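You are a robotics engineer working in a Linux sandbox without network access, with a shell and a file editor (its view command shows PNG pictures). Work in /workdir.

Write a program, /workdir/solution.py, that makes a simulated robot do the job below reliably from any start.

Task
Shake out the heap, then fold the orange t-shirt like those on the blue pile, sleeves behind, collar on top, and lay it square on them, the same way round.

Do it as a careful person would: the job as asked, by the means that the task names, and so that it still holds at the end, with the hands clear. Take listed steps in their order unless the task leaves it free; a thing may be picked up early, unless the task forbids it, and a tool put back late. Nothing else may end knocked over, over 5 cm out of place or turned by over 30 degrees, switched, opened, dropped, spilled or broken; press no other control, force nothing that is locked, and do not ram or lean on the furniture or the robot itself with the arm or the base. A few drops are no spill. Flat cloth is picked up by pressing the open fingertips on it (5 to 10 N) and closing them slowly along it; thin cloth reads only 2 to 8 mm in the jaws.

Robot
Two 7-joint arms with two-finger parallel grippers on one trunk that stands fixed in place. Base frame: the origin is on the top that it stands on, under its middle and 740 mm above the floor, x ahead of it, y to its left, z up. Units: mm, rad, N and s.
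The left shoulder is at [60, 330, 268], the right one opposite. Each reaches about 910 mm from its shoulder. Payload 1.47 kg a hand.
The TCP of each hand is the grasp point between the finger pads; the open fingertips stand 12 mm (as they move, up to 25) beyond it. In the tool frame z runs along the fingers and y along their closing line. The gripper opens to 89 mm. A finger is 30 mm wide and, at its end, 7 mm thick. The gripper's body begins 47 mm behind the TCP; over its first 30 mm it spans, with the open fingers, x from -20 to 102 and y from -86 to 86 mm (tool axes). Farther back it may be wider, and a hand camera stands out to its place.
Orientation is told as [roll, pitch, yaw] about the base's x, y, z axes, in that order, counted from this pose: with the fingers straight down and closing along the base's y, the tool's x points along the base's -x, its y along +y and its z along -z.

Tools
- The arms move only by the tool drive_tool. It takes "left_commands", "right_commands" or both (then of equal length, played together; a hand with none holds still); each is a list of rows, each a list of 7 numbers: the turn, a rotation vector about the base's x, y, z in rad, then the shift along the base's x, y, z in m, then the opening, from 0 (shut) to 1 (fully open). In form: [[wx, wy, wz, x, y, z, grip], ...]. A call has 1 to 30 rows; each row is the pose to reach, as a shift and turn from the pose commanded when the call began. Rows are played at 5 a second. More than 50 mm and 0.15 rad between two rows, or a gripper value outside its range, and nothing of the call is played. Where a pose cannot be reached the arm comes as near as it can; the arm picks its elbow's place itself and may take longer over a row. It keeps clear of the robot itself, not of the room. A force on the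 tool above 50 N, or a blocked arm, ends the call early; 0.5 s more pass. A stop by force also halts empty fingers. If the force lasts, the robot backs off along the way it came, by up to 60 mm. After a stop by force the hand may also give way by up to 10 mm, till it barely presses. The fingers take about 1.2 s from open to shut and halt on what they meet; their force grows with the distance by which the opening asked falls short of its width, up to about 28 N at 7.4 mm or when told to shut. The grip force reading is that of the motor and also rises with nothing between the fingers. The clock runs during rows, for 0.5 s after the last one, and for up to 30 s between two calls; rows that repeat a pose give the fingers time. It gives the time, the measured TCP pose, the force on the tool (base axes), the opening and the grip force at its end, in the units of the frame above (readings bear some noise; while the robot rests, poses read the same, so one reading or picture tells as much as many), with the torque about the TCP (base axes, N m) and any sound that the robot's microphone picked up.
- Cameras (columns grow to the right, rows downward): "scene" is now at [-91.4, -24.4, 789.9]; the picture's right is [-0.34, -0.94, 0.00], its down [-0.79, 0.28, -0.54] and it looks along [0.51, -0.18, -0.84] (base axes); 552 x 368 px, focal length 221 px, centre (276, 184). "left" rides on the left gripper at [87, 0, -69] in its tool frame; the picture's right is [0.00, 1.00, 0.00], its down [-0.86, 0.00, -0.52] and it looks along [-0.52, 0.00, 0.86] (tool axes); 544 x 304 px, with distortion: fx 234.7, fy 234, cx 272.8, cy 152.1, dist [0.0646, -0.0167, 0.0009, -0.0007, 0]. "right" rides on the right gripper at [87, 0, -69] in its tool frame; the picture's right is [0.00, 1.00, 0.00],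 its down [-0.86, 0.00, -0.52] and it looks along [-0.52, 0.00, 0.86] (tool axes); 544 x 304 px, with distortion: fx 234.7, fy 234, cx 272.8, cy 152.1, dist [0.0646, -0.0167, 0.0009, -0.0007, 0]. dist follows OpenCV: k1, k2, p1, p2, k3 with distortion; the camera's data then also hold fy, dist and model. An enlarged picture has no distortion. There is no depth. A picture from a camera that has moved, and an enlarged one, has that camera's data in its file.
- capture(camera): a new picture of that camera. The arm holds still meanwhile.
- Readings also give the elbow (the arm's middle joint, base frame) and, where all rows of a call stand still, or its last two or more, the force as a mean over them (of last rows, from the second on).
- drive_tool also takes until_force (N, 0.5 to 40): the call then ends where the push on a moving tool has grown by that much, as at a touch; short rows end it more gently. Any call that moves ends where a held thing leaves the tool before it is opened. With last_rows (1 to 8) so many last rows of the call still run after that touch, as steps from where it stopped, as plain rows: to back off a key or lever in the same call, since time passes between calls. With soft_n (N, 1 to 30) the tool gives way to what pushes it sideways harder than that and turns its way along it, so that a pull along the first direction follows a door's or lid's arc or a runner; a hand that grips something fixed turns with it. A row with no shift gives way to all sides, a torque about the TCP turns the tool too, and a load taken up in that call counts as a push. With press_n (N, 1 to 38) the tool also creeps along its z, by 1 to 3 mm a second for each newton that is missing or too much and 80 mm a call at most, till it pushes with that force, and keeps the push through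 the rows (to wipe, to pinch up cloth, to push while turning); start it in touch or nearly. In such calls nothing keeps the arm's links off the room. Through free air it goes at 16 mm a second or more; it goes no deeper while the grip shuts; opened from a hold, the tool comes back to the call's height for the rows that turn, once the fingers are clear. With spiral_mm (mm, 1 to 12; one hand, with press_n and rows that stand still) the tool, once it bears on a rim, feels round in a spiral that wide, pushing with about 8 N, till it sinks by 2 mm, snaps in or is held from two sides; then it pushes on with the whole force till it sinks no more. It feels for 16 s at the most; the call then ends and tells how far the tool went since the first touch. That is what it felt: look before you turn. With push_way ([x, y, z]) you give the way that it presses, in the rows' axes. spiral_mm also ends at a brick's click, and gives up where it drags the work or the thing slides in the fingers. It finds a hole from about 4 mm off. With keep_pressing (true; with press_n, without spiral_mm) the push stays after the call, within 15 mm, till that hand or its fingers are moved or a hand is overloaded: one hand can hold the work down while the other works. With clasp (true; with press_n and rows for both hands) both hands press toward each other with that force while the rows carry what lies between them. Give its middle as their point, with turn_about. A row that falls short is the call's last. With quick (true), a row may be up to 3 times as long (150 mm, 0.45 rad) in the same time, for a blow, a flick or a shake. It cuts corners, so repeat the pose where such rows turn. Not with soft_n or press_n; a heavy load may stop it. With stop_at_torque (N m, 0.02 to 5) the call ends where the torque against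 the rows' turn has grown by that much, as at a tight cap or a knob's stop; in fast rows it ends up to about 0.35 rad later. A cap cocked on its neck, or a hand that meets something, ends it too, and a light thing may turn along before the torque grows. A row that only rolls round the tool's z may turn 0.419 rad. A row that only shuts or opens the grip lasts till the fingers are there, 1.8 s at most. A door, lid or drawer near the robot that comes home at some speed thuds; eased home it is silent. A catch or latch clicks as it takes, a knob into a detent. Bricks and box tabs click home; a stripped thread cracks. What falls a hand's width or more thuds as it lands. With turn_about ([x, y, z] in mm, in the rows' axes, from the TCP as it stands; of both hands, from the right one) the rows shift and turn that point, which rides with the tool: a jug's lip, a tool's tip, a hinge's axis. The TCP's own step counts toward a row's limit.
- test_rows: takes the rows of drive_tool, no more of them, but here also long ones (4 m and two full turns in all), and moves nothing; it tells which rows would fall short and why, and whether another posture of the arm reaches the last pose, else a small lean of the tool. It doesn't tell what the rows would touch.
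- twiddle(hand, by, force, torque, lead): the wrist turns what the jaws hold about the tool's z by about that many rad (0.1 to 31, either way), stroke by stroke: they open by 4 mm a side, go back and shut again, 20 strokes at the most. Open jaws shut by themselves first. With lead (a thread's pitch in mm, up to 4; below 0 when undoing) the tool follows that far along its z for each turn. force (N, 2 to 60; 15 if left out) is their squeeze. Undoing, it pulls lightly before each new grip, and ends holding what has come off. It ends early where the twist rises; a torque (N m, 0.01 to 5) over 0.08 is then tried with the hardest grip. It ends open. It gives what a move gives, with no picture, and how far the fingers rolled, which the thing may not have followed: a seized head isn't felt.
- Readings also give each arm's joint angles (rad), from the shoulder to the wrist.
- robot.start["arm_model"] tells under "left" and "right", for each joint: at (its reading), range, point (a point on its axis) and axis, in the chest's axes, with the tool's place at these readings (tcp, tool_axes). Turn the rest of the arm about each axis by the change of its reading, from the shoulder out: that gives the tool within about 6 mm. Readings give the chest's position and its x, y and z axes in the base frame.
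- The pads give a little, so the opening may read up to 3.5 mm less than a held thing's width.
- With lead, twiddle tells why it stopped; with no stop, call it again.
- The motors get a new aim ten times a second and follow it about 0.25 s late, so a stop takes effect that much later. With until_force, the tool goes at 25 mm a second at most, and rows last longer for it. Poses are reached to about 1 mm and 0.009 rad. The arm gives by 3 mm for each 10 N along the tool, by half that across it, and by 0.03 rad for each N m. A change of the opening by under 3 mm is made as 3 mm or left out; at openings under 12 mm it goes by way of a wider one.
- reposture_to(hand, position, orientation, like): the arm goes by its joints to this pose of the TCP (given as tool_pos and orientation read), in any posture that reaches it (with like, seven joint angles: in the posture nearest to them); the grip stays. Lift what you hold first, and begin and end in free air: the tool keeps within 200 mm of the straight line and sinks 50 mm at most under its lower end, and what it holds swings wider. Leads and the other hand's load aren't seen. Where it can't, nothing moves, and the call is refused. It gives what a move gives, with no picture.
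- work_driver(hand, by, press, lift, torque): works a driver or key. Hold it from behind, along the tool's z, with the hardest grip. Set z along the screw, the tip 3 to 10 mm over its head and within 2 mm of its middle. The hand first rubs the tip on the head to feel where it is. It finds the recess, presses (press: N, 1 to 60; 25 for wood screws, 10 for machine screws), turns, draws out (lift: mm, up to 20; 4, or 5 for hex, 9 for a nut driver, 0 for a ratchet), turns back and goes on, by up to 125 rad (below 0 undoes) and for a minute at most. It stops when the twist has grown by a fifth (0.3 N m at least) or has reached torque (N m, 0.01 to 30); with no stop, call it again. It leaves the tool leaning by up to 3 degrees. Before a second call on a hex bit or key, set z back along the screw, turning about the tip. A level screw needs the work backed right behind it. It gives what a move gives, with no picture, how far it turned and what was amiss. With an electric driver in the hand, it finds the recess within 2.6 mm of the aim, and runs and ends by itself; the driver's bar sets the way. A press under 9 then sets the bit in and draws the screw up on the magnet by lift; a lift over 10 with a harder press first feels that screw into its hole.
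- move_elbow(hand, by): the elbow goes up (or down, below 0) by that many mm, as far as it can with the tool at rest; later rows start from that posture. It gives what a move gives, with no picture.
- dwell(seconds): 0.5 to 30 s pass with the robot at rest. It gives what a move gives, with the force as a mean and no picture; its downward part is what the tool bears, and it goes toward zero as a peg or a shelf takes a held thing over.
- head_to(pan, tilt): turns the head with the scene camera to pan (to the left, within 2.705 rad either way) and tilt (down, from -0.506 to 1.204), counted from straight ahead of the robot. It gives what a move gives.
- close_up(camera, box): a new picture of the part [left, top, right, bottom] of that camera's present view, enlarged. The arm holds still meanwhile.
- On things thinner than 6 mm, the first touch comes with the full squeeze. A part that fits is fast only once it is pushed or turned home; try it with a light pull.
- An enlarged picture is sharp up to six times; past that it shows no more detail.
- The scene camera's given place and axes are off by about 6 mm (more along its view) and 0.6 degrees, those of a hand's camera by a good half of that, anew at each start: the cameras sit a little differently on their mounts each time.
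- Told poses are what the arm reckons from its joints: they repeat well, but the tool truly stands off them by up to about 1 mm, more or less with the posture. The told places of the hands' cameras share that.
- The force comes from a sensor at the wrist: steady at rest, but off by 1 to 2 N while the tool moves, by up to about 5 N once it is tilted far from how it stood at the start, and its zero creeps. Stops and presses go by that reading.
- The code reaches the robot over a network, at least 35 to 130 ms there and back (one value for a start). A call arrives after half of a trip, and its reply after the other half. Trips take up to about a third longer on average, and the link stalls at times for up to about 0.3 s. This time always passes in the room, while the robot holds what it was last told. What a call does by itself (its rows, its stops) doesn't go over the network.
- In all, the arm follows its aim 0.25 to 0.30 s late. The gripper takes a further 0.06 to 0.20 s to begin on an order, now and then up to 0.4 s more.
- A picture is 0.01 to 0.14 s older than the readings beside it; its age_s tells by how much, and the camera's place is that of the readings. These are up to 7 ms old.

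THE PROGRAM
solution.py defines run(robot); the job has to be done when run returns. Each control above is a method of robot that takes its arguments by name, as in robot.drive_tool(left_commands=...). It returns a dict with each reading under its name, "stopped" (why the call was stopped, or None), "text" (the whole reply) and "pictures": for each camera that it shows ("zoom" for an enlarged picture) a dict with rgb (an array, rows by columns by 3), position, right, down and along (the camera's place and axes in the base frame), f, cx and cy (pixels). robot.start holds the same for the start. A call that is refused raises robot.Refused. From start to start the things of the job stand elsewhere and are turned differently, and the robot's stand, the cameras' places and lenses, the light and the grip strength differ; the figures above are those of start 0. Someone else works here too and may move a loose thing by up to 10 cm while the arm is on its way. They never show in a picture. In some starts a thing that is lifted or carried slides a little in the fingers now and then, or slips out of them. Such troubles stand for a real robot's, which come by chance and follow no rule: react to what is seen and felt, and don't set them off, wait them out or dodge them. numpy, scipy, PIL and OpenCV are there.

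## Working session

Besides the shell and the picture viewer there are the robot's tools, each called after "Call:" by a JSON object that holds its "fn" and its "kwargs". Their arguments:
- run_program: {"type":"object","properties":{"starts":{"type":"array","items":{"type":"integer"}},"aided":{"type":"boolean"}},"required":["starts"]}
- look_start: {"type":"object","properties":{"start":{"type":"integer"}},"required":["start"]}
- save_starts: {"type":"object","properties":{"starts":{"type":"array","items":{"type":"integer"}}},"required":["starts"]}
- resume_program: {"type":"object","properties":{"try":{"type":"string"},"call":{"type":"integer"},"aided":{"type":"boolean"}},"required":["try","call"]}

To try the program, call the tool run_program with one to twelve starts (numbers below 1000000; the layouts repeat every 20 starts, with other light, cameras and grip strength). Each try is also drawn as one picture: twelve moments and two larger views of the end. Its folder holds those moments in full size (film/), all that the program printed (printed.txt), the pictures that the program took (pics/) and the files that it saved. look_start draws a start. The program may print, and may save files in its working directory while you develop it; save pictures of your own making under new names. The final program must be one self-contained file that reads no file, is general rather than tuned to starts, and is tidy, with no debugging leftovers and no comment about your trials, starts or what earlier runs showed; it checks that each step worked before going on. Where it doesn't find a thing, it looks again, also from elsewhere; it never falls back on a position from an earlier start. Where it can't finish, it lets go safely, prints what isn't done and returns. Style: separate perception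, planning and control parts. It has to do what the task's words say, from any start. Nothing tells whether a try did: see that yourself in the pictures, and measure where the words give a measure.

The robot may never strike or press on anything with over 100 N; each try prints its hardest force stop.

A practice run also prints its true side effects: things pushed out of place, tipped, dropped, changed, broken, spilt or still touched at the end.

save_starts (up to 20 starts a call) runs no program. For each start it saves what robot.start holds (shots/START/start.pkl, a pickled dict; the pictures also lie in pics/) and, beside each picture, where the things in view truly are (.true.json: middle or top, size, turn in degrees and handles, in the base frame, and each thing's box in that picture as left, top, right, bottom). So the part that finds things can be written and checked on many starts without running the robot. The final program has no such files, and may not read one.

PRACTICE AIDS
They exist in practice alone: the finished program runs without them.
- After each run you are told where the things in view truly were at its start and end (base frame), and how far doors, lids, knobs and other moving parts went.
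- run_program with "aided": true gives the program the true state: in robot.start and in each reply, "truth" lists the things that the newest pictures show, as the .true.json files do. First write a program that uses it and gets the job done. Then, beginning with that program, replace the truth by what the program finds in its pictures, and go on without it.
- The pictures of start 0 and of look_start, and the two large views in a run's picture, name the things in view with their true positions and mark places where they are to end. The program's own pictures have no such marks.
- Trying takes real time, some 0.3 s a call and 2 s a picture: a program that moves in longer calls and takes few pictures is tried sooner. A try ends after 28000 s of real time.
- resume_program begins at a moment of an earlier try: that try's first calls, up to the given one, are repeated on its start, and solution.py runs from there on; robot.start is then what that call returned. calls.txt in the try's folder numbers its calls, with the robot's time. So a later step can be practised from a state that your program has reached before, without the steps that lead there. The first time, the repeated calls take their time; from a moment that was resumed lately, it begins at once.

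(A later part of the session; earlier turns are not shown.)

View /workdir/tmp/c.png

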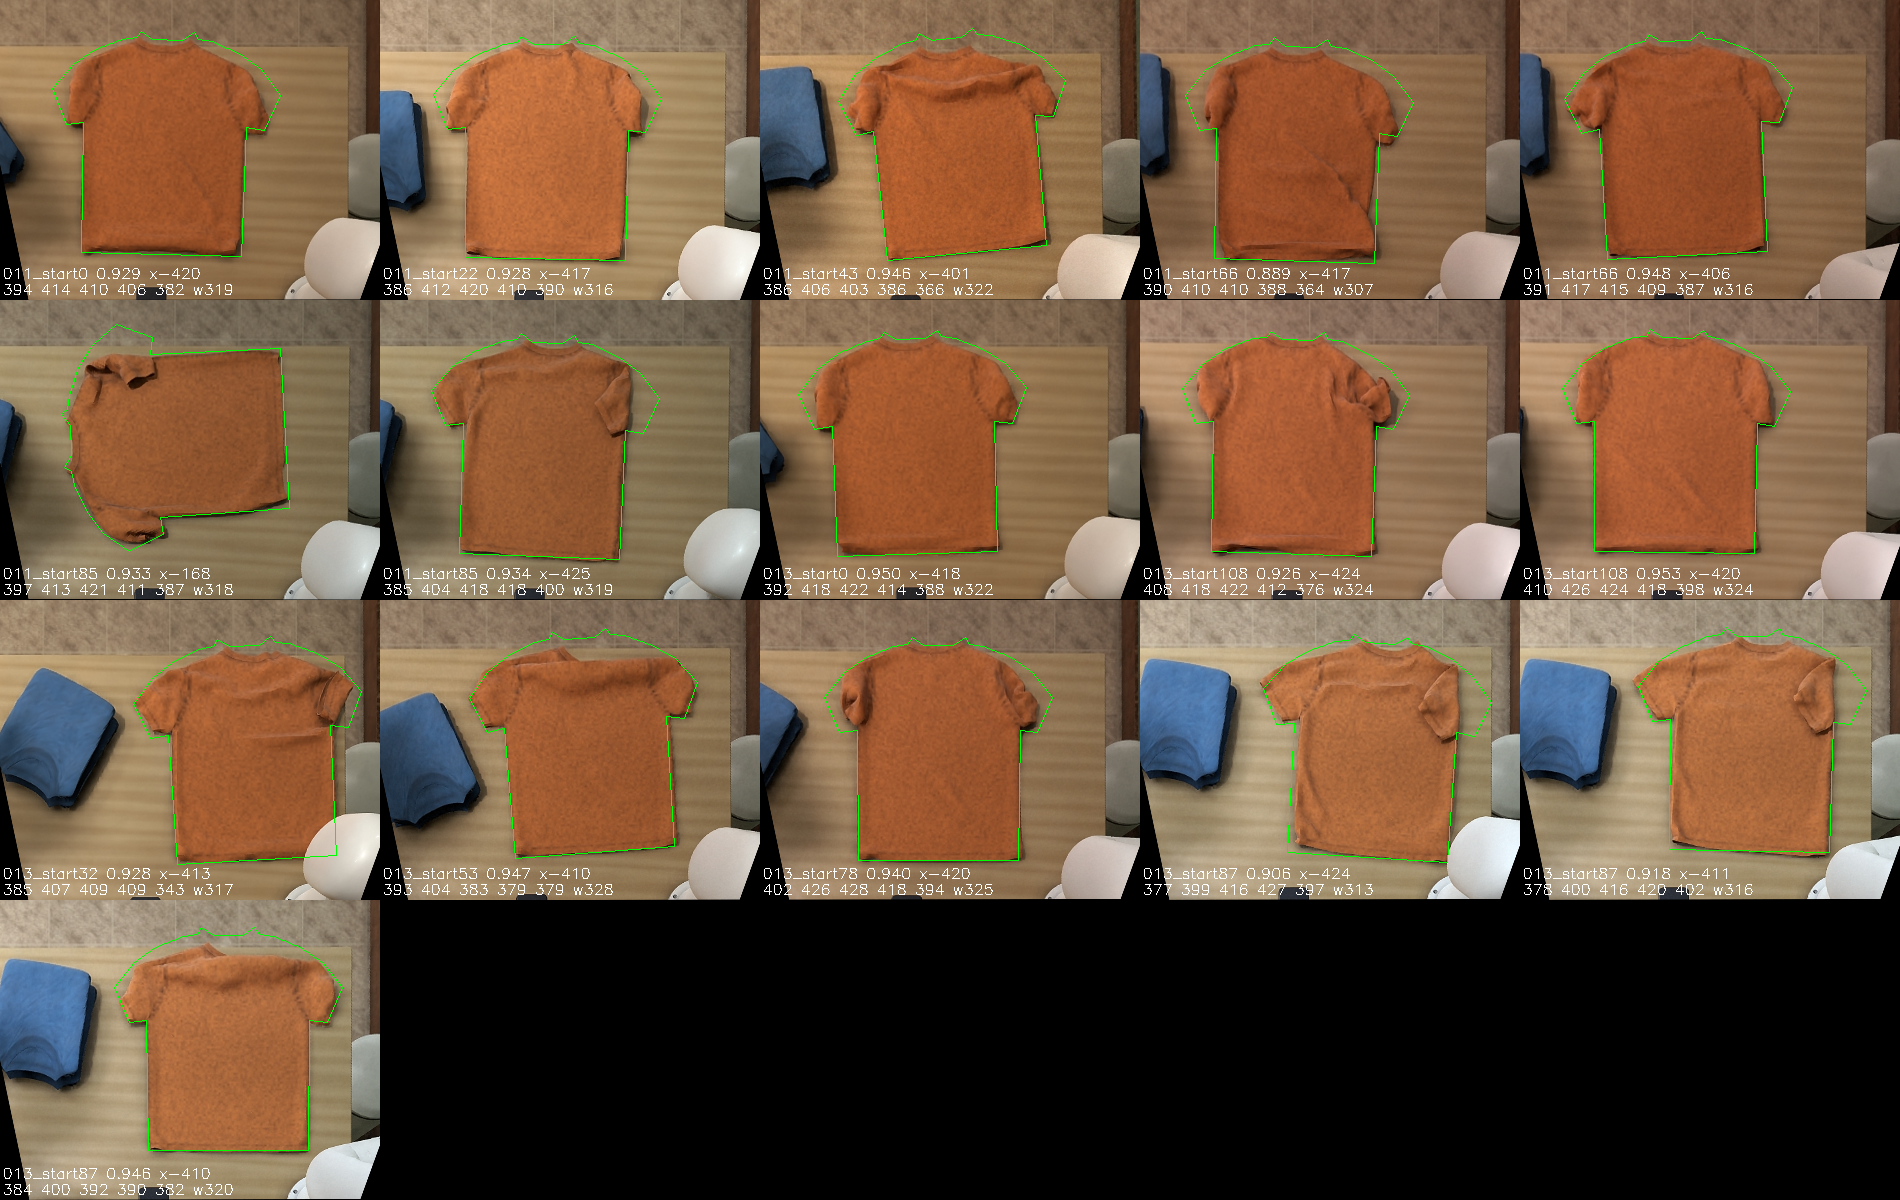

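```bash
cd /workdir && cat b.sh && wc -l src/*.py && cat src/head.py src/dbg.py src/see.py
```

```text
cd /workdir && python3 build.py head dbg see plan arms skills job dbg2 var && python3 -m pyflakes solution.py 2>/dev/null; true
  225 src/arms.py
   23 src/dbg.py
   53 src/dbg2.py
   39 src/head.py
  140 src/job.py
  196 src/plan.py
  370 src/see.py
  209 src/skills.py
    1 src/var.py
   25 src/x_clear.py
   24 src/x_common.py
   25 src/x_survey.py
 1330 total
import cv2
import numpy as np
from scipy.optimize import least_squares
from scipy.spatial.transform import Rotation

PI = np.pi
HANDS = ("left", "right")
SHOULDER = {"left": np.array([60.0, 330.0, 268.0]), "right": np.array([60.0, -330.0, 268.0])}


class Trouble(Exception):
    """A step did not work out."""


def unit(v):
    v = np.asarray(v, float)
    return v / max(1e-9, np.linalg.norm(v))


def perp(v):
    """The vector turned a quarter to the left."""
    return np.array([-v[1], v[0]], float)


def angle_of(v):
    return float(np.arctan2(v[1], v[0]))


def heading(a):
    return np.array([np.cos(a), np.sin(a)])


def wrap(a):
    return (a + PI) % (2 * PI) - PI


def dist(a, b):
    return float(np.linalg.norm(np.asarray(a, float) - b))

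import time, os, re, pickle
LOG = open("log.txt", "a")
def log(*a):
    print(*a, file=LOG, flush=True)
def variant():
    return int(re.findall(r"start(\d+)", os.getcwd())[0])
def log_call(s, name, r, t):
    s.n = getattr(s, "n", 0) + 1
    f = lambda v: " ".join(f"{x:.0f}" for x in v)
    g = lambda v: " ".join(f"{x:.1f}" for x in v)
    log(f"[{s.n}] {name} t={r.get('time')} real={time.time()-t:.0f}", (r.get('stopped') or "")[:110],
        *[f"|{h[0]} {f(r[h+'_tool_pos'])} F {g(r[h+'_ft_force'])} w{r[h+'_width']} q {g(r[h+'_joint angles'])}" for h in HANDS if h+'_tool_pos' in r],
        *[f"{k}:{r[k]}" for k in r if "sound" in k or "short" in k])
    if r.get("truth"): s.truth = r["truth"]
def truth_of(s, name="orange"):
    L = [t for t in getattr(s, "truth", []) if name in t["name"]]
    return max(L, key=lambda t: t["centre"][2]) if L else None
def tlog(s, tag):
    t = truth_of(s)
    if t: log("  TRUTH", tag, np.array(t["own_corners"]).astype(int).tolist(), "neck", t.get("neck"), "open", t["lies_open"], "top", t["top_z"], {k: v for k, v in t.items() if k not in ("name", "centre", "corners", "own_corners", "neck", "lies_open", "top_z", "box")})
    t = truth_of(s, "blue")
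    if t: log("  PILE", t["centre"], t["yaw"])

# ---------------------------------------------------------------------------------------------
# Perception: pictures are redrawn as maps seen from straight above, in cells of CELL mm.
# ---------------------------------------------------------------------------------------------

CELL = 2.0
ORIGIN = np.array([40.0, -500.0])
GRID = np.stack(np.meshgrid(np.arange(ORIGIN[0], 720, CELL), np.arange(ORIGIN[1], 640, CELL),
                            indexing="ij"), -1)

# A flat t-shirt: along it from the hem, and to the left of its middle.
HALF_SHIRT = [(0, 160), (260, 163), (255, 198), (325, 228), (375, 188), (405, 145), (428, 90),
              (432, 62), (445, 53), (429, 30)]
SHIRT = np.array(HALF_SHIRT + [(a, -b) for a, b in HALF_SHIRT[::-1]], float)
SHIRT_LENGTH, HALF_BODY = SHIRT[:, 0].max(), HALF_SHIRT[0][1]


def project(picture, points):
    """Pixel places of points given in the base frame."""
    ray = np.asarray(points, float) - picture["position"]
    depth = np.maximum(ray @ picture["along"], 1e-3)
    x, y = ray @ picture["right"] / depth, ray @ picture["down"] / depth
    if picture.get("dist") is not None:
        k1, k2, p1, p2, k3 = picture["dist"]
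        r2 = np.minimum(x * x + y * y, 2.5)
        radial = 1 + r2 * (k1 + r2 * (k2 + r2 * k3))
        x, y = (x * radial + 2 * p1 * x * y + p2 * (r2 + 2 * x * x),
                y * radial + p1 * (r2 + 2 * y * y) + 2 * p2 * x * y)
    return np.stack([picture["cx"] + picture["f"] * x,
                     picture["cy"] + picture.get("fy", picture["f"]) * y], -1)


def corrected(picture, error):
    """The picture with its camera shifted and turned by the six numbers of its mount's error."""
    turn = Rotation.from_rotvec(error[3:])
    axes = {name: turn.apply(picture[name]) for name in ("right", "down", "along")}
    return dict(picture, position=picture["position"] + error[:3], **axes)


def camera_error(picture, pixels, places):
    """The likeliest error of a camera's mount, given where it showed some known places."""
    spread = np.array([6.0, 6.0, 10.0, 0.012, 0.012, 0.012])

    def misfit(values):
        off = project(corrected(picture, values * spread), places) - pixels
        return np.append(off.ravel() * 250.0 / picture["f"], values)

    return least_squares(misfit, np.zeros(6), loss="soft_l1", f_scale=2.0).x * spread


def disc(radius):
    size = 2 * int(round(radius / CELL)) + 1
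    return cv2.getStructuringElement(cv2.MORPH_ELLIPSE, (size, size))


def grown(mask, by):
    change = cv2.dilate if by > 0 else cv2.erode
    return change(mask.astype(np.uint8), disc(abs(by))) > 0


def cells_of(points):
    """Places as (column, row) of the map."""
    return np.round((np.asarray(points, float) - ORIGIN) / CELL).astype(np.int32)[..., ::-1].copy()


def painted(polygon):
    return cv2.fillPoly(np.zeros(GRID.shape[:2], np.uint8), [cells_of(polygon)], 1) > 0


def outlines(mask):
    """The outlines of the patches in a mask, in mm, the largest first."""
    found, _ = cv2.findContours(mask.astype(np.uint8), cv2.RETR_EXTERNAL, cv2.CHAIN_APPROX_NONE)
    found = sorted(found, key=cv2.contourArea, reverse=True)
    return [ORIGIN + CELL * c[:, 0, ::-1] for c in found]


def area_of(mask):
    return np.count_nonzero(mask) * CELL ** 2


class Map:
    """One picture redrawn on the level z, its colours told apart against the table's own."""

    def __init__(self, picture, z, rows=None):
        pixels = project(picture, np.dstack([GRID, np.full(GRID.shape[:2], z)])).astype(np.float32) - 0.5
        height, width = picture["rgb"].shape[:2]
        self.seen = ((pixels > 0) & (pixels < (width - 1, (rows or height) - 1))).all(-1)
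        self.rgb = cv2.remap(picture["rgb"], pixels[..., 0], pixels[..., 1], cv2.INTER_LINEAR)
        light = np.log(cv2.GaussianBlur(self.rgb.astype(np.float32), (0, 0), 0.7) + 4)
        red, green, blue = light[..., 0] - light[..., 1], light[..., 1], light[..., 2] - light[..., 1]
        wood = self.seen & (red > 0.05) & (red < 0.36) & (blue < -0.25) & (green > 4.1)
        if np.count_nonzero(wood) < 200:
            raise Trouble("the table is not in view")
        red, green, blue = (c - np.median(c[wood]) for c in (red, green, blue))
        self.light = np.dstack([2 * red, 0.5 * green, 2 * blue])
        self.orange = self.seen & (red > 0.17)
        self.blue = self.seen & (red < -0.3) & (blue > 0.4)
        self.white = self.seen & (red < 0.1) & (red > -0.3) & (blue > 0.17) & (green > -0.35)


def table_edges(view):
    """The x of the table's far edge and the y of its right edge: the first steps in colour outward."""
    bare = view.seen & ~grown(view.orange | view.blue, 10)
    x, y = GRID[:, 0, 0], GRID[0, :, 1]
    edges = []
    for axis, places, band in ((1, x, (y > -330) & (y < 150)), (0, -y, (x > 400) & (x < 560))):
        colour = np.ma.masked_array(view.light, np.dstack([~bare] * 3)).compress(band, axis)
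        colour = np.ma.median(colour, axis)
        step = np.ma.abs(colour[6:] - colour[:-6]).sum(1).filled(0.0)
        step[places[3:-3] < (450, 300)[1 - axis]] = 0.0
        if step.max() < 0.15:
            raise Trouble("the table's edges are not in view")
        edges.append(float(places[3:-3][step > 0.7 * step.max()].min() + CELL))
    return edges[0], -edges[1]


class Cloth:
    """The orange shirt's patch in a map."""

    def __init__(self, view, edges):
        room = (GRID[..., 0] < edges[0] + 45) & (GRID[..., 1] > edges[1] - 8)
        patches = outlines(grown(grown(view.orange & room, -2), 2))
        if not patches or area_of(painted(patches[0])) < 8000:
            raise Trouble("the orange shirt is not in view")
        hull = painted(cv2.convexHull(patches[0].astype(np.float32))[:, 0])
        filled = painted(patches[0])
        self.print = view.white & filled
        self.outline = outlines(filled | (grown(view.white, 2) & hull))[0]
        self.mask = painted(self.outline)
        self.points = GRID[self.mask]
        self.middle = self.points.mean(0)
        self.whole = not (grown(self.mask, 4) & ~view.seen).any()
        self.rgb = view.rgb  #DBG

    def shows_print(self):
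        return area_of(self.print) > 700

    def extreme(self, near, way, within=50.0):
        """The outline's point near a place that lies farthest along a way."""
        gap = np.linalg.norm(self.outline - near, axis=1)
        close = self.outline[gap < max(within, gap.min() + 15)]
        return close[np.argmax(close @ way)]

    def outward(self, point, within=45.0):
        """The way that the cloth points at a place on its outline."""
        return unit(point - self.points[np.linalg.norm(self.points - point, axis=1) < within].mean(0))

    def end(self, frame, across, way=1):
        """The outline's point farthest along a frame (or back along it), that far to the left."""
        local = frame.local(self.outline)
        gap = np.abs(local[:, 1] - across)
        return self.outline[np.argmax(way * local[:, 0] - 20 * np.maximum(gap - 4, 0))]

    def side(self, frame, sign, first, last):
        """The straight line along the left or right edge between two stations of a frame."""
        along, across = frame.local(self.outline).T
        on_side = (along > first) & (along < last) & (sign * across > 0)
        if np.count_nonzero(on_side) < 20:
            raise Trouble("the shirt's side is not where it should be")
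        slope, offset = np.polyfit(along[on_side], across[on_side], 1)
        return Frame(frame.place((0, offset)), frame.angle + np.arctan(slope))


class Frame:
    """A place and a heading on the table."""

    def __init__(self, origin, angle):
        self.origin, self.angle = np.asarray(origin, float), float(angle)
        self.along, self.left = heading(angle), perp(heading(angle))

    def place(self, local):
        return self.origin + np.asarray(local, float) @ np.array([self.along, self.left])

    def local(self, points):
        return (np.asarray(points, float) - self.origin) @ np.array([self.along, self.left]).T


def clipped(polygon, normal, offset):
    """The part of a polygon that lies behind a line."""
    side = polygon @ normal - offset
    kept = []
    for i in range(len(polygon)):
        if (side[i - 1] < 0) != (side[i] < 0):
            kept.append(polygon[i - 1] + (polygon[i] - polygon[i - 1]) * side[i - 1] / (side[i - 1] - side[i]))
        if side[i] < 0:
            kept.append(polygon[i])
    return np.array(kept).reshape(-1, 2)


class Shape:
    """The t-shirt lying somewhere, with all that is beyond one line folded over."""

    CENTRE = np.array([225.0, 0.0])
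    STEP, SIZE = 4.0, 200

    def __init__(self, x, y, angle, fold_angle=0.0, fold_offset=400.0):
        self.values = np.array([x, y, angle, fold_angle, fold_offset], float)
        self.frame = Frame((x, y) - self.CENTRE[0] * heading(angle), angle)
        self.normal = heading(fold_angle)
        self.offset = fold_offset + self.CENTRE @ self.normal
        self.score = 0.0

    def is_folded(self, local):
        return np.asarray(local, float) @ self.normal > self.offset

    def place(self, local):
        """Where points of the flat shirt lie."""
        beyond = np.maximum(np.asarray(local, float) @ self.normal - self.offset, 0.0)
        return self.frame.place(local - 2 * beyond[..., None] * self.normal)

    def parts(self):
        """The outlines of the part that stays and of the one that is folded over."""
        return [self.place(clipped(SHIRT, s * self.normal, s * self.offset)) for s in (1, -1)]

    @classmethod
    def raster(cls, polygons, middle):
        image = np.zeros((cls.SIZE, cls.SIZE), np.uint8)
        for polygon in polygons:
            if len(polygon) > 2:
                fine = ((polygon - middle) / cls.STEP + cls.SIZE / 2) * 16
                cv2.fillPoly(image, [np.round(fine).astype(np.int32)], 1, shift=4)
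        return image

    @classmethod
    def signature(cls, image):
        """A raster's middle, and its farthest reach from there in each of 72 directions."""
        moments = cv2.moments(image, True)
        middle = np.array([moments["m10"], moments["m01"]]) / moments["m00"]
        rim = np.vstack(cv2.findContours(image, cv2.RETR_EXTERNAL, cv2.CHAIN_APPROX_NONE)[0])[:, 0] - middle
        reach = np.zeros(72)
        sector = np.round(np.arctan2(rim[:, 1], rim[:, 0]) * 36 / PI).astype(int) % 72
        np.maximum.at(reach, sector, np.linalg.norm(rim, axis=1))
        return (middle - cls.SIZE / 2) * cls.STEP, reach


def improved(shape, target, middle, free):
    """Climbs to the nearest best overlap with a raster, changing the first `free` values."""
    def scored(values):
        trial = Shape(*values)
        image = Shape.raster(trial.parts(), middle)[:, :target.shape[1]]
        trial.score = np.count_nonzero(image & target) / np.count_nonzero(image | target)
        return trial

    best = scored(shape.values)
    for scale in (1.0, 0.5, 0.25, 0.12):
        steps = np.diag([12.0, 12.0, 0.06, 0.1, 16.0])[:free] * scale
        if free > 3:
            shift = heading(best.values[2] + best.values[3])
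            steps = np.vstack([steps, np.array([*(-12 * shift), 0, 0, 12.0]) * scale])
        for _ in range(8):
            before = best
            for step in (*steps, *-steps):
                trial = scored(best.values + step)
                if trial.score > best.score:
                    best = trial
            if best is before:
                break
    return best


def fit_shirt(cloth, far_edge, expected=None):
    """The flat shape and the once folded shape that cover the cloth best, up to the table's edge.

    Shapes that head the expected way are preferred.
    """
    def likely(angle):
        return expected is not None and abs(wrap(angle - expected)) < 0.45

    def rank(shape):
        return shape.score + 0.05 * likely(shape.frame.angle)

    target = Shape.raster([cloth.outline], cloth.middle)
    _, seen = Shape.signature(target)
    turned = np.array([np.roll(seen, -k) for k in range(72)])
    folds = [(0.0, 400.0)] + [(a, d) for a in np.radians(np.arange(0, 360, 15)) for d in range(0, 220, 25)]
    guesses = []
    for fold in folds:
        middle, reach = Shape.signature(Shape.raster(Shape(0, 0, 0, *fold).parts(), (0, 0)))
        misfit = np.abs(turned - reach).mean(1)
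        for k in np.flatnonzero((misfit <= np.roll(misfit, 1)) & (misfit <= np.roll(misfit, -1))):
            place = cloth.middle - Frame((0, 0), k * PI / 36).place(middle)
            guesses.append((misfit[k], (*place, k * PI / 36, *fold)))
    guesses.sort()
    target = target[:, :int(max(far_edge - cloth.middle[0], 0) / Shape.STEP + Shape.SIZE / 2)]
    flat = [improved(Shape(*v), target, cloth.middle, 3) for _, v in guesses if v[4] == 400.0]
    chosen = guesses[:12] + [guess for guess in guesses[12:] if likely(guess[1][2])][:4]
    folded = [improved(Shape(*v), target, cloth.middle, 5) for _, v in chosen]
    return max(flat, key=rank), max(folded + flat, key=rank)


def shift_between(cloth, view, point, radius=60.0, most=36.0):
    """How far the cloth round a point lies from where it was seen before, and the share that disagrees."""
    column, row = cells_of(point)
    r, m = int(radius / CELL), int(most / CELL)

    def cut(mask, half):
        return np.pad(mask.astype(np.float32), half)[row:row + 2 * half + 1, column:column + 2 * half + 1]

    weight = cut(view.seen, r) * disc(radius)
    if weight.sum() < 0.3 * disc(radius).sum():
        raise Trouble("the place to pinch is not in the hand's view")
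    now = cut(view.orange | (view.white & grown(cloth.print, most)), r)
    wrong = cv2.matchTemplate(cut(cloth.mask, r + m), weight * (1 - 2 * now), cv2.TM_CCORR)
    wrong = (wrong + (weight * now).sum()) / weight.sum()
    shifts = -CELL * (np.dstack(np.indices(wrong.shape)) - m)
    best = np.unravel_index(np.argmin(wrong + 6e-5 * (shifts ** 2).sum(-1)), wrong.shape)
    return shifts[best], float(wrong[best])


def laid_end(view, frame):
    """The middle of the orange cloth's near end in a frame's own terms, and the cloth's width there."""
    along, across = np.arange(-200, 30, CELL), np.arange(-170, 171, CELL)
    cells = cells_of(frame.place(np.stack(np.meshgrid(along, across, indexing="ij"), -1)))
    orange = cv2.remap(grown(grown(view.orange, -2), 2).astype(np.uint8), cells.astype(np.float32), None,
                       cv2.INTER_NEAREST)
    wide = np.flatnonzero(orange.sum(1) * CELL > 75)
    if len(wide) < 20:
        raise Trouble("the shirt's hem is not on the pile")
    right, left = np.median([across[np.flatnonzero(row)[[0, -1]]] for row in orange[wide[6:28]]], axis=0)
    return np.array([along[wide[0]], (left + right) / 2]), left - right


class Box:
    """The smallest rectangle round an outline. Its frame is in its middle and heads nearest to an angle."""

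    def __init__(self, outline, near):
        middle, size, degrees = cv2.minAreaRect(outline.astype(np.float32))
        quarters = round(wrap(near - np.radians(degrees)) / (PI / 2))
        self.frame = Frame(middle, wrap(np.radians(degrees) + quarters * PI / 2))
        self.length, self.width = size[::-1] if quarters % 2 else size
        self.fill = cv2.contourArea(outline.astype(np.float32)) / (self.length * self.width)

    def corners(self, margin=0.0):
        half = np.array([self.length, self.width]) / 2 + margin
        return self.frame.place(half * [(-1, 1), (1, 1), (1, -1), (-1, -1)])


class Pile(Box):
    """The top shirt of the pile. Its frame heads from the collar, where it is less square, to the fold."""

    def __init__(self, outline, top):
        box = Box(outline, 0.0)
        frame = Frame(box.frame.origin, box.frame.angle + (PI / 2 if box.width > box.length else 0.0))
        along = frame.local(GRID[painted(outline)])[:, 0]
        ends = [np.count_nonzero(s * along > max(box.length, box.width) / 2 - 18) for s in (1, -1)]
        super().__init__(outline, frame.angle + (PI if ends[0] < ends[1] else 0.0))
        self.top = top


def blue_outline(view, near):
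    """The outline of the shirt-sized blue patch nearest to a place."""
    patches = [c for c in outlines(grown(grown(view.blue, -4), 4))[:4] if 25000 < area_of(painted(c)) < 90000]
    if not patches:
        raise Trouble("the blue pile is not in view")
    return min(patches, key=lambda c: dist(c.mean(0), near))


def measure_pile(pictures, near):
    """The pile from two pictures taken above it: its rim lies on the level where both agree."""
    levels = (20.0, 60.0)
    gaps = []
    for z in levels:
        first, second = (GRID[painted(blue_outline(Map(p, z), near))].mean(0) for p in pictures)
        gaps.append(first - second)
    change = gaps[1] - gaps[0]
    rim = levels[0] - (levels[1] - levels[0]) * (gaps[0] @ change) / (change @ change)
    if not 5 < rim < 150:
        raise Trouble("the pile's height is unclear")
    both = [painted(blue_outline(Map(p, rim), near)) for p in pictures]
    return Pile(outlines(both[0] & both[1])[0], rim + 10.0)
```

```bash
cd /workdir && cat src/plan.py src/arms.py
```

```text
# ---------------------------------------------------------------------------------------------
# Planning: where to pinch, and where to take what is pinched.
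# ---------------------------------------------------------------------------------------------

class Grip:
    """A pinch at a place, with the jaws closing along a way from an opening."""

    def __init__(self, place, closing, opening):
        self.place, self.closing, self.opening = np.asarray(place, float), closing, opening

    def drag(self):
        """How far from the place the cloth lies that the closing fingers bring there."""
        return self.opening / 2 + 2


def uncrossed(grips):
    """Whether the left hand can take the first grip while the right hand takes the second."""
    return unit(grips[0].place - grips[1].place)[1] > -0.25


def left_first(grips):
    return sorted(grips, key=lambda g: 0.3 * g.place[0] - g.place[1])


def tip_grips(cloth, far_edge):
    """The two ends of a heap that lie farthest apart."""
    rim = cloth.outline[cloth.outline[:, 0] < far_edge + 10]
    gaps = np.linalg.norm(rim[:, None] - rim, axis=2)
    tips = [rim[i] for i in np.unravel_index(np.argmax(gaps), gaps.shape)]
    return left_first([Grip(p - 20 * cloth.outward(p), perp(cloth.outward(p)), 55) for p in tips])


def hem_corner(cloth, frame, sign):
    return cloth.extreme(frame.place((0, sign * HALF_BODY)), sign * frame.left - frame.along, 80)


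def hem_grips(cloth, frame):
    corners = [hem_corner(cloth, frame, sign) for sign in (1, -1)]
    left = unit(corners[0] - corners[1])
    along = -perp(left)
    return left_first([Grip(c - 18 * sign * left + 12 * along, along, 42) for c, sign in zip(corners, (1, -1))])


def shoulder_grip(cloth, frame, sign):
    along, across = frame.local(cloth.outline).T
    widest = np.max(sign * across[along > along.max() - 190])
    return Grip(cloth.end(frame, sign * min(180, widest - 22)) - 10 * frame.along, frame.along, 44)


def side_grips(cloth, frame):
    """Shoulder and hem of the side that the arms reach with more room."""
    pairs = []
    for sign in (1, -1):
        top = cloth.end(frame, sign * 160) - 18 * frame.along - 8 * sign * frame.left
        hem = hem_corner(cloth, frame, sign) + 18 * frame.along - 12 * sign * frame.left
        pairs.append([Grip(top, frame.left, 44), Grip(hem, frame.left, 42)])
    return max(pairs, key=lambda pair: min(dist(g.place, SHOULDER[h][:2]) for g, h in zip(pair, HANDS)))


def next_hold(cloth, shape, last, far_edge):
    """The name and the grips of the hold that brings the shirt nearer to lying flat, face down."""
    if shape.score < 0.84:
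        return "tips", tip_grips(cloth, far_edge)
    hem_free = not shape.is_folded([(30, 140), (30, -140)]).any()
    top_free = not shape.is_folded([(350, 150), (350, -150)]).any()
    if hem_free and (last == "shoulders again" or last not in ("hem", "side") and not top_free):
        return "hem", hem_grips(cloth, shape.frame)
    name = "shoulders again" if last == "shoulders" else "shoulders"
    grips = [shoulder_grip(cloth, shape.frame, sign) for sign in (1, -1)]
    if cloth.shows_print():
        grips.reverse()
    if uncrossed(grips):
        return name, grips
    sideways = side_grips(cloth, shape.frame)
    return ("side", sideways) if uncrossed(sideways) else (name, grips[::-1])


def free_lane(pile, outline, hem_x, margin):
    """The y nearest to the robot's middle at which an outline lies clear of the pile."""
    taken = painted(pile.corners(margin))
    lanes = np.arange(-20.0, -221.0, -10.0)
    return next((y for y in lanes if not (painted(outline + (hem_x, y)) & taken).any()), lanes[-1])


def lay_path(hold, lane, far_edge):
    """Where the middle between the hands goes to lay the hanging shirt out: x, y and z."""
    if hold == "tips":
        lane = max(lane, -150)
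        return [(210, lane, 430), (240, lane, 370), (far_edge - 80, lane, 105)]
    if hold == "hem":
        near = 205 if lane > -70 else 270
        return [(far_edge + 25, lane, 470), (far_edge - 75, lane, 390), (near, lane, near - 140)]
    if hold == "side":
        lane = min(-80, lane - 30)
    end = far_edge - 52
    return [(end - 370, lane, 425), (end - 325, lane, 385), (end - 40, lane, 70), (end, lane, 32)]


def lies_ready(cloth, flat, lane, far_edge):
    """Whether the shirt lies flat and face down, its collar ahead, where both hands can fold it."""
    hem_x, y = flat.frame.origin
    return (flat.score > 0.92 and not cloth.shows_print() and abs(wrap(flat.frame.angle)) < 0.2
            and 120 < hem_x < far_edge - 385 and abs(y - lane) < 60)


def side_fold(cloth, frame, sign, half_width):
    """The grips for folding one side in, the way that it goes, and each hand's distance from the fold."""
    seam = cloth.side(frame, sign, 30, 220)
    out = sign * seam.left
    sleeve = cloth.extreme(frame.place((330, sign * 220)), out + P["bias"] * seam.along, 90)
    grips = [Grip(sleeve - 7 * out - 8 * seam.along, out, 40),
             Grip(hem_corner(cloth, frame, sign) - 3 * out + 18 * seam.along, out, 40)][::sign]
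    radii = [HALF_BODY + (g.place - seam.origin) @ out - g.drag() - half_width + 3 for g in grips]
    return grips, -out, radii


def collar_grips(cloth, box):
    """The corners on both sides of the collar of a shirt whose sides are folded in."""
    end = box.length / 2
    slants = [wrap(cloth.side(box.frame, sign, 30 - end, end - 40).angle - box.frame.angle) for sign in (1, -1)]
    frame = Frame(box.frame.origin, box.frame.angle + np.mean(slants))
    sides = [frame.local(cloth.side(frame, sign, end - 110, end - 30).place((end - 25, 0)))[1] for sign in (1, -1)]
    half = max((sides[0] - sides[1]) / 2 - 13, 78)
    across = np.mean(sides) + np.array([half, -half])
    station = min(frame.local(cloth.end(frame, b))[0] for b in across) - P["inset"]
    return [Grip(frame.place((station, b)), frame.along, 40) for b in across]


class Drape:
    """Lays the shirt, which hangs from its shoulders, on the pile: hem first, then back over itself.

    A step is how far along the pile the fingertips are, how high over it, and how steeply the cloth
    rises to them.
    """

    HANGING = 396.0
    HEM, COLLAR = -88.0, -72.0       # where the hem and the fingertips are to end along the pile

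    def __init__(self, pile, span):
        self.frame, self.top, self.span = pile.frame, pile.top, span
        self.start, self.tilt = self.HEM + 24, 0.0

    def places(self, steps):
        """For each step, where the left and the right hand are."""
        pairs = []
        for along, height, slope in steps:
            forward, up = heading(slope) * self.tilt / 2
            pairs.append([(*self.frame.place((along + sign * forward, sign * self.span / 2)),
                           self.top + TIP + height + sign * up) for sign in (1, -1)])
        return pairs

    def above(self):
        return self.places([(self.start - 10, self.HANGING + 40, PI / 2)])

    def hem_down(self):
        return self.places([(self.start, self.HANGING + 5, PI / 2), (self.start + 100, self.HANGING - 105, PI / 2)])

    def over(self):
        return self.places([(100, 200, PI / 2), (55, 165, 2.0), (self.COLLAR + 50, 80, 2.6),
                            (self.COLLAR, P["low"], PI)])

    def correct(self, hem):
        """Whether the hem lies where it should. If not, the next try is aimed better."""
        along, across = hem - (self.HEM, 0)
        if abs(along) < 13 and abs(across) < 8:
            return True
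        self.start -= np.clip(0.7 * along, -25, 25)
        self.tilt = np.clip(self.tilt - across * self.span / self.HANGING, -30, 30)
        return False


def arc(radius, short=0.0):
    """Shifts onward and up that turn a flap over its fold, ending an angle short of flat."""
    turns = np.linspace(0, PI - short, 9)[1:]
    share = turns / turns[-1]
    return list(zip(radius * (1 - np.cos(turns)), radius * np.sin(turns) * (0.75 + 0.25 * share ** 4) + 8 * share))


def yaws_for(grips, goal=None):
    """Each hand's yaw: its wrist has room to take the grips across a frame, and the cameras don't meet."""
    span = grips[0].place - grips[1].place
    options = []
    for hand, grip, sign in zip(HANDS, grips, (1, -1)):
        middle = later = middle_yaw(hand, grip.place)
        if goal is not None:
            later = middle_yaw(hand, goal.place((0, sign * np.linalg.norm(span) / 2)))
            later -= wrap(angle_of(goal.left) - angle_of(span))
        yaws = [middle + wrap(angle_of(s * grip.closing) - PI / 2 - middle) for s in (1, -1)]
        options.append([(yaw, max(abs(yaw - middle), abs(yaw - later) - 0.2),
                         max(0.0, sign * heading(yaw) @ unit(span))) for yaw in yaws])

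    def cost(pair):
        room = np.linalg.norm(span) - 95 - 60 * (pair[0][2] + pair[1][2])
        return pair[0][1] ** 2 + pair[1][1] ** 2 + max(0.0, -room)

    return [option[0] for option in min(((a, b) for a in options[0] for b in options[1]), key=cost)]
# ---------------------------------------------------------------------------------------------
# Control
# ---------------------------------------------------------------------------------------------

FULL_OPEN = 88.8
TIP = 24.0                       # fingertips beyond the TCP when half shut or shut
UPPER_ARM, FOREARM = 297.7, 351.2
YAW_PLAY = 2.85                  # how far the wrist rolls from its middle
PARK = {"left": (380.0, 480.0, 300.0), "right": (380.0, -480.0, 300.0)}


def middle_yaw(hand, p):
    """The tool's yaw at p with the wrist in the middle of its range."""
    return angle_of(np.asarray(p[:2]) - SHOULDER[hand][:2]) + PI


def rotation_of(yaw, lean):
    """Lean is the way that the fingers swing out from straight down, times the angle."""
    return Rotation.from_rotvec([lean[1], -lean[0], 0.0]) * Rotation.from_euler("z", yaw)


def tip_shift(lean):
    """How far the TCP moves when an upright hand leans about its fingertips."""
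    return TIP * (rotation_of(0.0, lean).apply([0.0, 0.0, 1.0]) - (0.0, 0.0, 1.0))


def lean_to_reach(hand, p, lean=(0.0, 0.0)):
    """The lean nearest to the wished one that leaves the arm neither stretched nor folded back."""
    offset = np.asarray(p, float) - SHOULDER[hand]
    extra = np.arange(-0.8, 1.2, 0.01)
    leans = np.asarray(lean, float) + extra[:, None] * unit(offset[:2])
    tilt = np.linalg.norm(leans, axis=1, keepdims=True) + 1e-9
    fingers = np.hstack([leans / tilt * np.sin(tilt), -np.cos(tilt)])
    flange = offset - 246.0 * fingers
    outward = np.append(unit(offset[:2]), 0.3)
    side = outward - fingers * (fingers @ outward)[:, None]
    wrist = flange - 76.0 * side / np.linalg.norm(side, axis=1, keepdims=True)
    reach = np.linalg.norm(wrist, axis=1)
    bend = np.arccos(np.clip((UPPER_ARM ** 2 + reach ** 2 - FOREARM ** 2) / (2 * UPPER_ARM * reach), -1, 1))
    elbow = UPPER_ARM * np.cos(np.arctan2(wrist[:, 2], wrist[:, :2] @ outward[:2]) + bend)
    strain = np.maximum(0.0, np.maximum(160.0 - reach, reach - 622.0)) + np.maximum(0.0, -135.0 - elbow)
    return leans[np.argmin(strain + np.abs(extra))]


class Arms:
    """Moves both hands along way points and checks that they got there.

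    A pose is [x, y, z, yaw, lean x, lean y, opening]. A wish is the same for an upright hand,
    which then leans about its fingertips. A way point is a dict that changes any of the wish's
    p (position), z, by (a shift), yaw, lean and w (opening), in at least n rows.
    """

    def __init__(self, robot):
        self.robot = robot
        self.reply = robot.start
        self.pose = {hand: np.append(np.zeros(6), self.width(hand)) for hand in HANDS}
        self.wish = {hand: np.zeros(7) for hand in HANDS}
        self.sync()

    def call(self, name, **args):
        t = time.time()  #DBG
        reply = getattr(self.robot, name)(**args)
        log_call(self, name, reply, t)  #DBG
        if "left_tool_pos" in reply:
            self.reply = reply
        return reply

    def sync(self):
        """Takes the measured poses as the commanded ones."""
        for hand in HANDS:
            p = np.array(self.reply[hand + "_tool_pos"], float)
            turn = Rotation.from_euler("xyz", self.reply[hand + "_orientation"])
            fingers = turn.apply([0.0, 0.0, -1.0])
            lean = unit(fingers[:2]) * np.arctan2(np.hypot(*fingers[:2]), -fingers[2])
            yaw = (rotation_of(0.0, lean).inv() * turn).as_rotvec()[2]
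            roll = self.reply[hand + "_joint angles"][6] * (1 if hand == "left" else -1)
            near = middle_yaw(hand, p) + roll
            p[2] -= 0.3 * max(0.0, self.force(hand)[2] - 1.0)
            self.pose[hand] = np.array([*p, near + wrap(yaw - near), *lean, self.pose[hand][6]])
            self.wish[hand] = np.array([*(p - tip_shift(lean)), self.pose[hand][3],
                                        *self.wish[hand][4:6], self.pose[hand][6]])

    def at(self, hand):
        return self.wish[hand][:3].copy()

    def yaw(self, hand):
        return self.wish[hand][3]

    def width(self, hand):
        return self.reply[hand + "_width"]

    def force(self, hand):
        return np.array(self.reply[hand + "_ft_force"], float)

    @staticmethod
    def feasible(hand, wish):
        pose = wish.copy()
        middle = middle_yaw(hand, wish)
        pose[3] = np.clip(wish[3], middle - YAW_PLAY, middle + YAW_PLAY)
        pose[4:6] = lean_to_reach(hand, wish[:3], wish[4:6])
        pose[:3] += tip_shift(pose[4:6])
        return pose

    def move(self, ways, step=48.0, hold=0, **options):
        """Plays the way points of each hand in `ways` together."""
        ways = {h: [w] if isinstance(w, dict) else w for h, w in ways.items()}
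        turn = 0.4 if options.get("quick") else 0.14
        poses = {h: [] for h in ways}
        for index in range(max(len(w) for w in ways.values())):
            goal, rows = {}, 1
            for hand, way in ways.items():
                point = way[index] if index < len(way) else {}
                g = goal[hand] = self.wish[hand].copy()
                g[:len(point.get("p", ()))] = point.get("p", ())
                g[2] = point.get("z", g[2])
                g[:3] += point.get("by", 0.0)
                g[3], g[4:6] = point.get("yaw", g[3]), point.get("lean", g[4:6])
                g[6] = point.get("w", g[6])
                change = g - self.wish[hand]
                rows = max(rows, point.get("n", 1), int(np.ceil(np.linalg.norm(change[:3]) / step)),
                           int(np.ceil(np.linalg.norm(change[3:6]) / turn)))
            for hand in ways:
                for wish in np.linspace(self.wish[hand], goal[hand], rows + 1)[1:]:
                    poses[hand].append(self.feasible(hand, wish))
                self.wish[hand] = goal[hand]
        for hand in ways:
            poses[hand] += [poses[hand][-1]] * hold
        while next(iter(poses.values())):
            if self.play(poses, options):
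                break

    def rows_for(self, poses, scale):
        """Up to 30 rows for each hand; puts poses in between where a step is too long."""
        rows = {h: [] for h in poses}
        last = {h: np.zeros(6) for h in poses}
        back = {h: rotation_of(self.pose[h][3], self.pose[h][4:6]).inv() for h in poses}
        done = 0
        while done < min(30, len(next(iter(poses.values())))):
            new = {}
            for hand in poses:
                pose = poses[hand][done]
                turn = (rotation_of(pose[3], pose[4:6]) * back[hand]).as_rotvec()
                new[hand] = np.append(turn, (pose[:3] - self.pose[hand][:3]) / 1000)
            if done and any(np.linalg.norm(last[h][:3]) > 2.6 for h in poses):
                break
            if any(dist(new[h][:3], last[h][:3]) > 0.149 * scale
                   or dist(new[h][3:], last[h][3:]) > 0.0499 * scale for h in poses):
                for hand in poses:
                    before = poses[hand][done - 1] if done else self.pose[hand]
                    poses[hand].insert(done, (before + poses[hand][done]) / 2)
                continue
            for hand in poses:
                grip = np.clip(poses[hand][done][6] / FULL_OPEN, 0.0, 1.0)
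                rows[hand].append([float(v) for v in (*new[hand], grip)])
            last, done = new, done + 1
        return rows

    def play(self, poses, options):
        """Plays and removes the first poses. True if the call ended at the asked force."""
        rows = self.rows_for(poses, 3 if options.get("quick") else 1)
        reply = self.call("drive_tool", **{h + "_commands": r for h, r in rows.items()}, **options)
        for hand in poses:
            self.pose[hand] = poses[hand][len(rows[hand]) - 1]
            del poses[hand][:len(rows[hand])]
        miss = max(dist(reply[h + "_tool_pos"], self.pose[h][:3]) for h in poses)
        stopped = reply["stopped"]
        if stopped or miss > 10 or "press_n" in options:
            self.sync()
        if stopped and "until_force" in options and "as was asked" in stopped:
            return True
        if stopped:
            raise Trouble(stopped)
        if miss > 25 and "press_n" not in options:
            raise Trouble("a hand fell short by %.0f mm" % miss)
        return False

    def travel(self, goals, then=(), hold=1):
        """Swings empty hands round their shoulders to their goals, and on through further way points."""
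        ways = {}
        for hand, goal in goals.items():
            first, last = self.wish[hand], np.array([*goal["p"], goal["yaw"]])
            ends = [p[:2] - SHOULDER[hand][:2] for p in (first, last)]
            radii = np.linalg.norm(ends, axis=1)
            halfway = (first[:4] + last) / 2
            bearing = unit(unit(ends[0]) + unit(ends[1]))
            if np.linalg.norm(ends[0] + ends[1]) / 2 < 330:
                halfway[:2] = SHOULDER[hand][:2] + bearing * min(330, radii.max())
            ways[hand] = [dict(goal, p=halfway[:3], yaw=halfway[3]), goal, *then]
        self.move(ways, step=110, hold=hold, quick=True)

    def reposture(self, hand, p, yaw):
        """Takes an upright hand to a place with its elbow straight up."""
        sign = 1 if hand == "left" else -1
        middle = middle_yaw(hand, p)
        like = [sign * (PI - middle), 0.0, 0.0, 1.7, 0.0, 1.5, sign * (yaw - middle)]
        try:
            self.call("reposture_to", hand=hand, position=[float(v) for v in p],
                      orientation=[0.0, 0.0, float(wrap(yaw))], like=like)
        except self.robot.Refused:
            log("reposture refused")  #DBG
            return
        self.sync()

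    def reset(self):
        """Opens the hands and parks the arms by their joints, where they can't go straight."""
        for hand in HANDS:
            self.sync()
            self.pose[hand][6] = 45.0
            self.call("drive_tool", **{hand + "_commands": [[0, 0, 0, 0, 0, 0, 45.0 / FULL_OPEN]]})
            self.reposture(hand, PARK[hand], middle_yaw(hand, PARK[hand]))

    def park(self, hands=HANDS):
        """Takes the empty hands out of the head camera's view."""
        ways = {}
        for hand in hands:
            middle = middle_yaw(hand, PARK[hand])
            yaw = np.clip(self.yaw(hand), middle - 1.6, middle + 1.6)
            ways[hand] = dict(p=PARK[hand], yaw=yaw, lean=(0, 0))
        self.travel(ways)
        self.sync()
        for hand in hands:
            joints = self.reply[hand + "_joint angles"]
            if max(abs(joints[2]), abs(joints[4])) > 0.6:
                self.reposture(hand, PARK[hand], self.yaw(hand))
```

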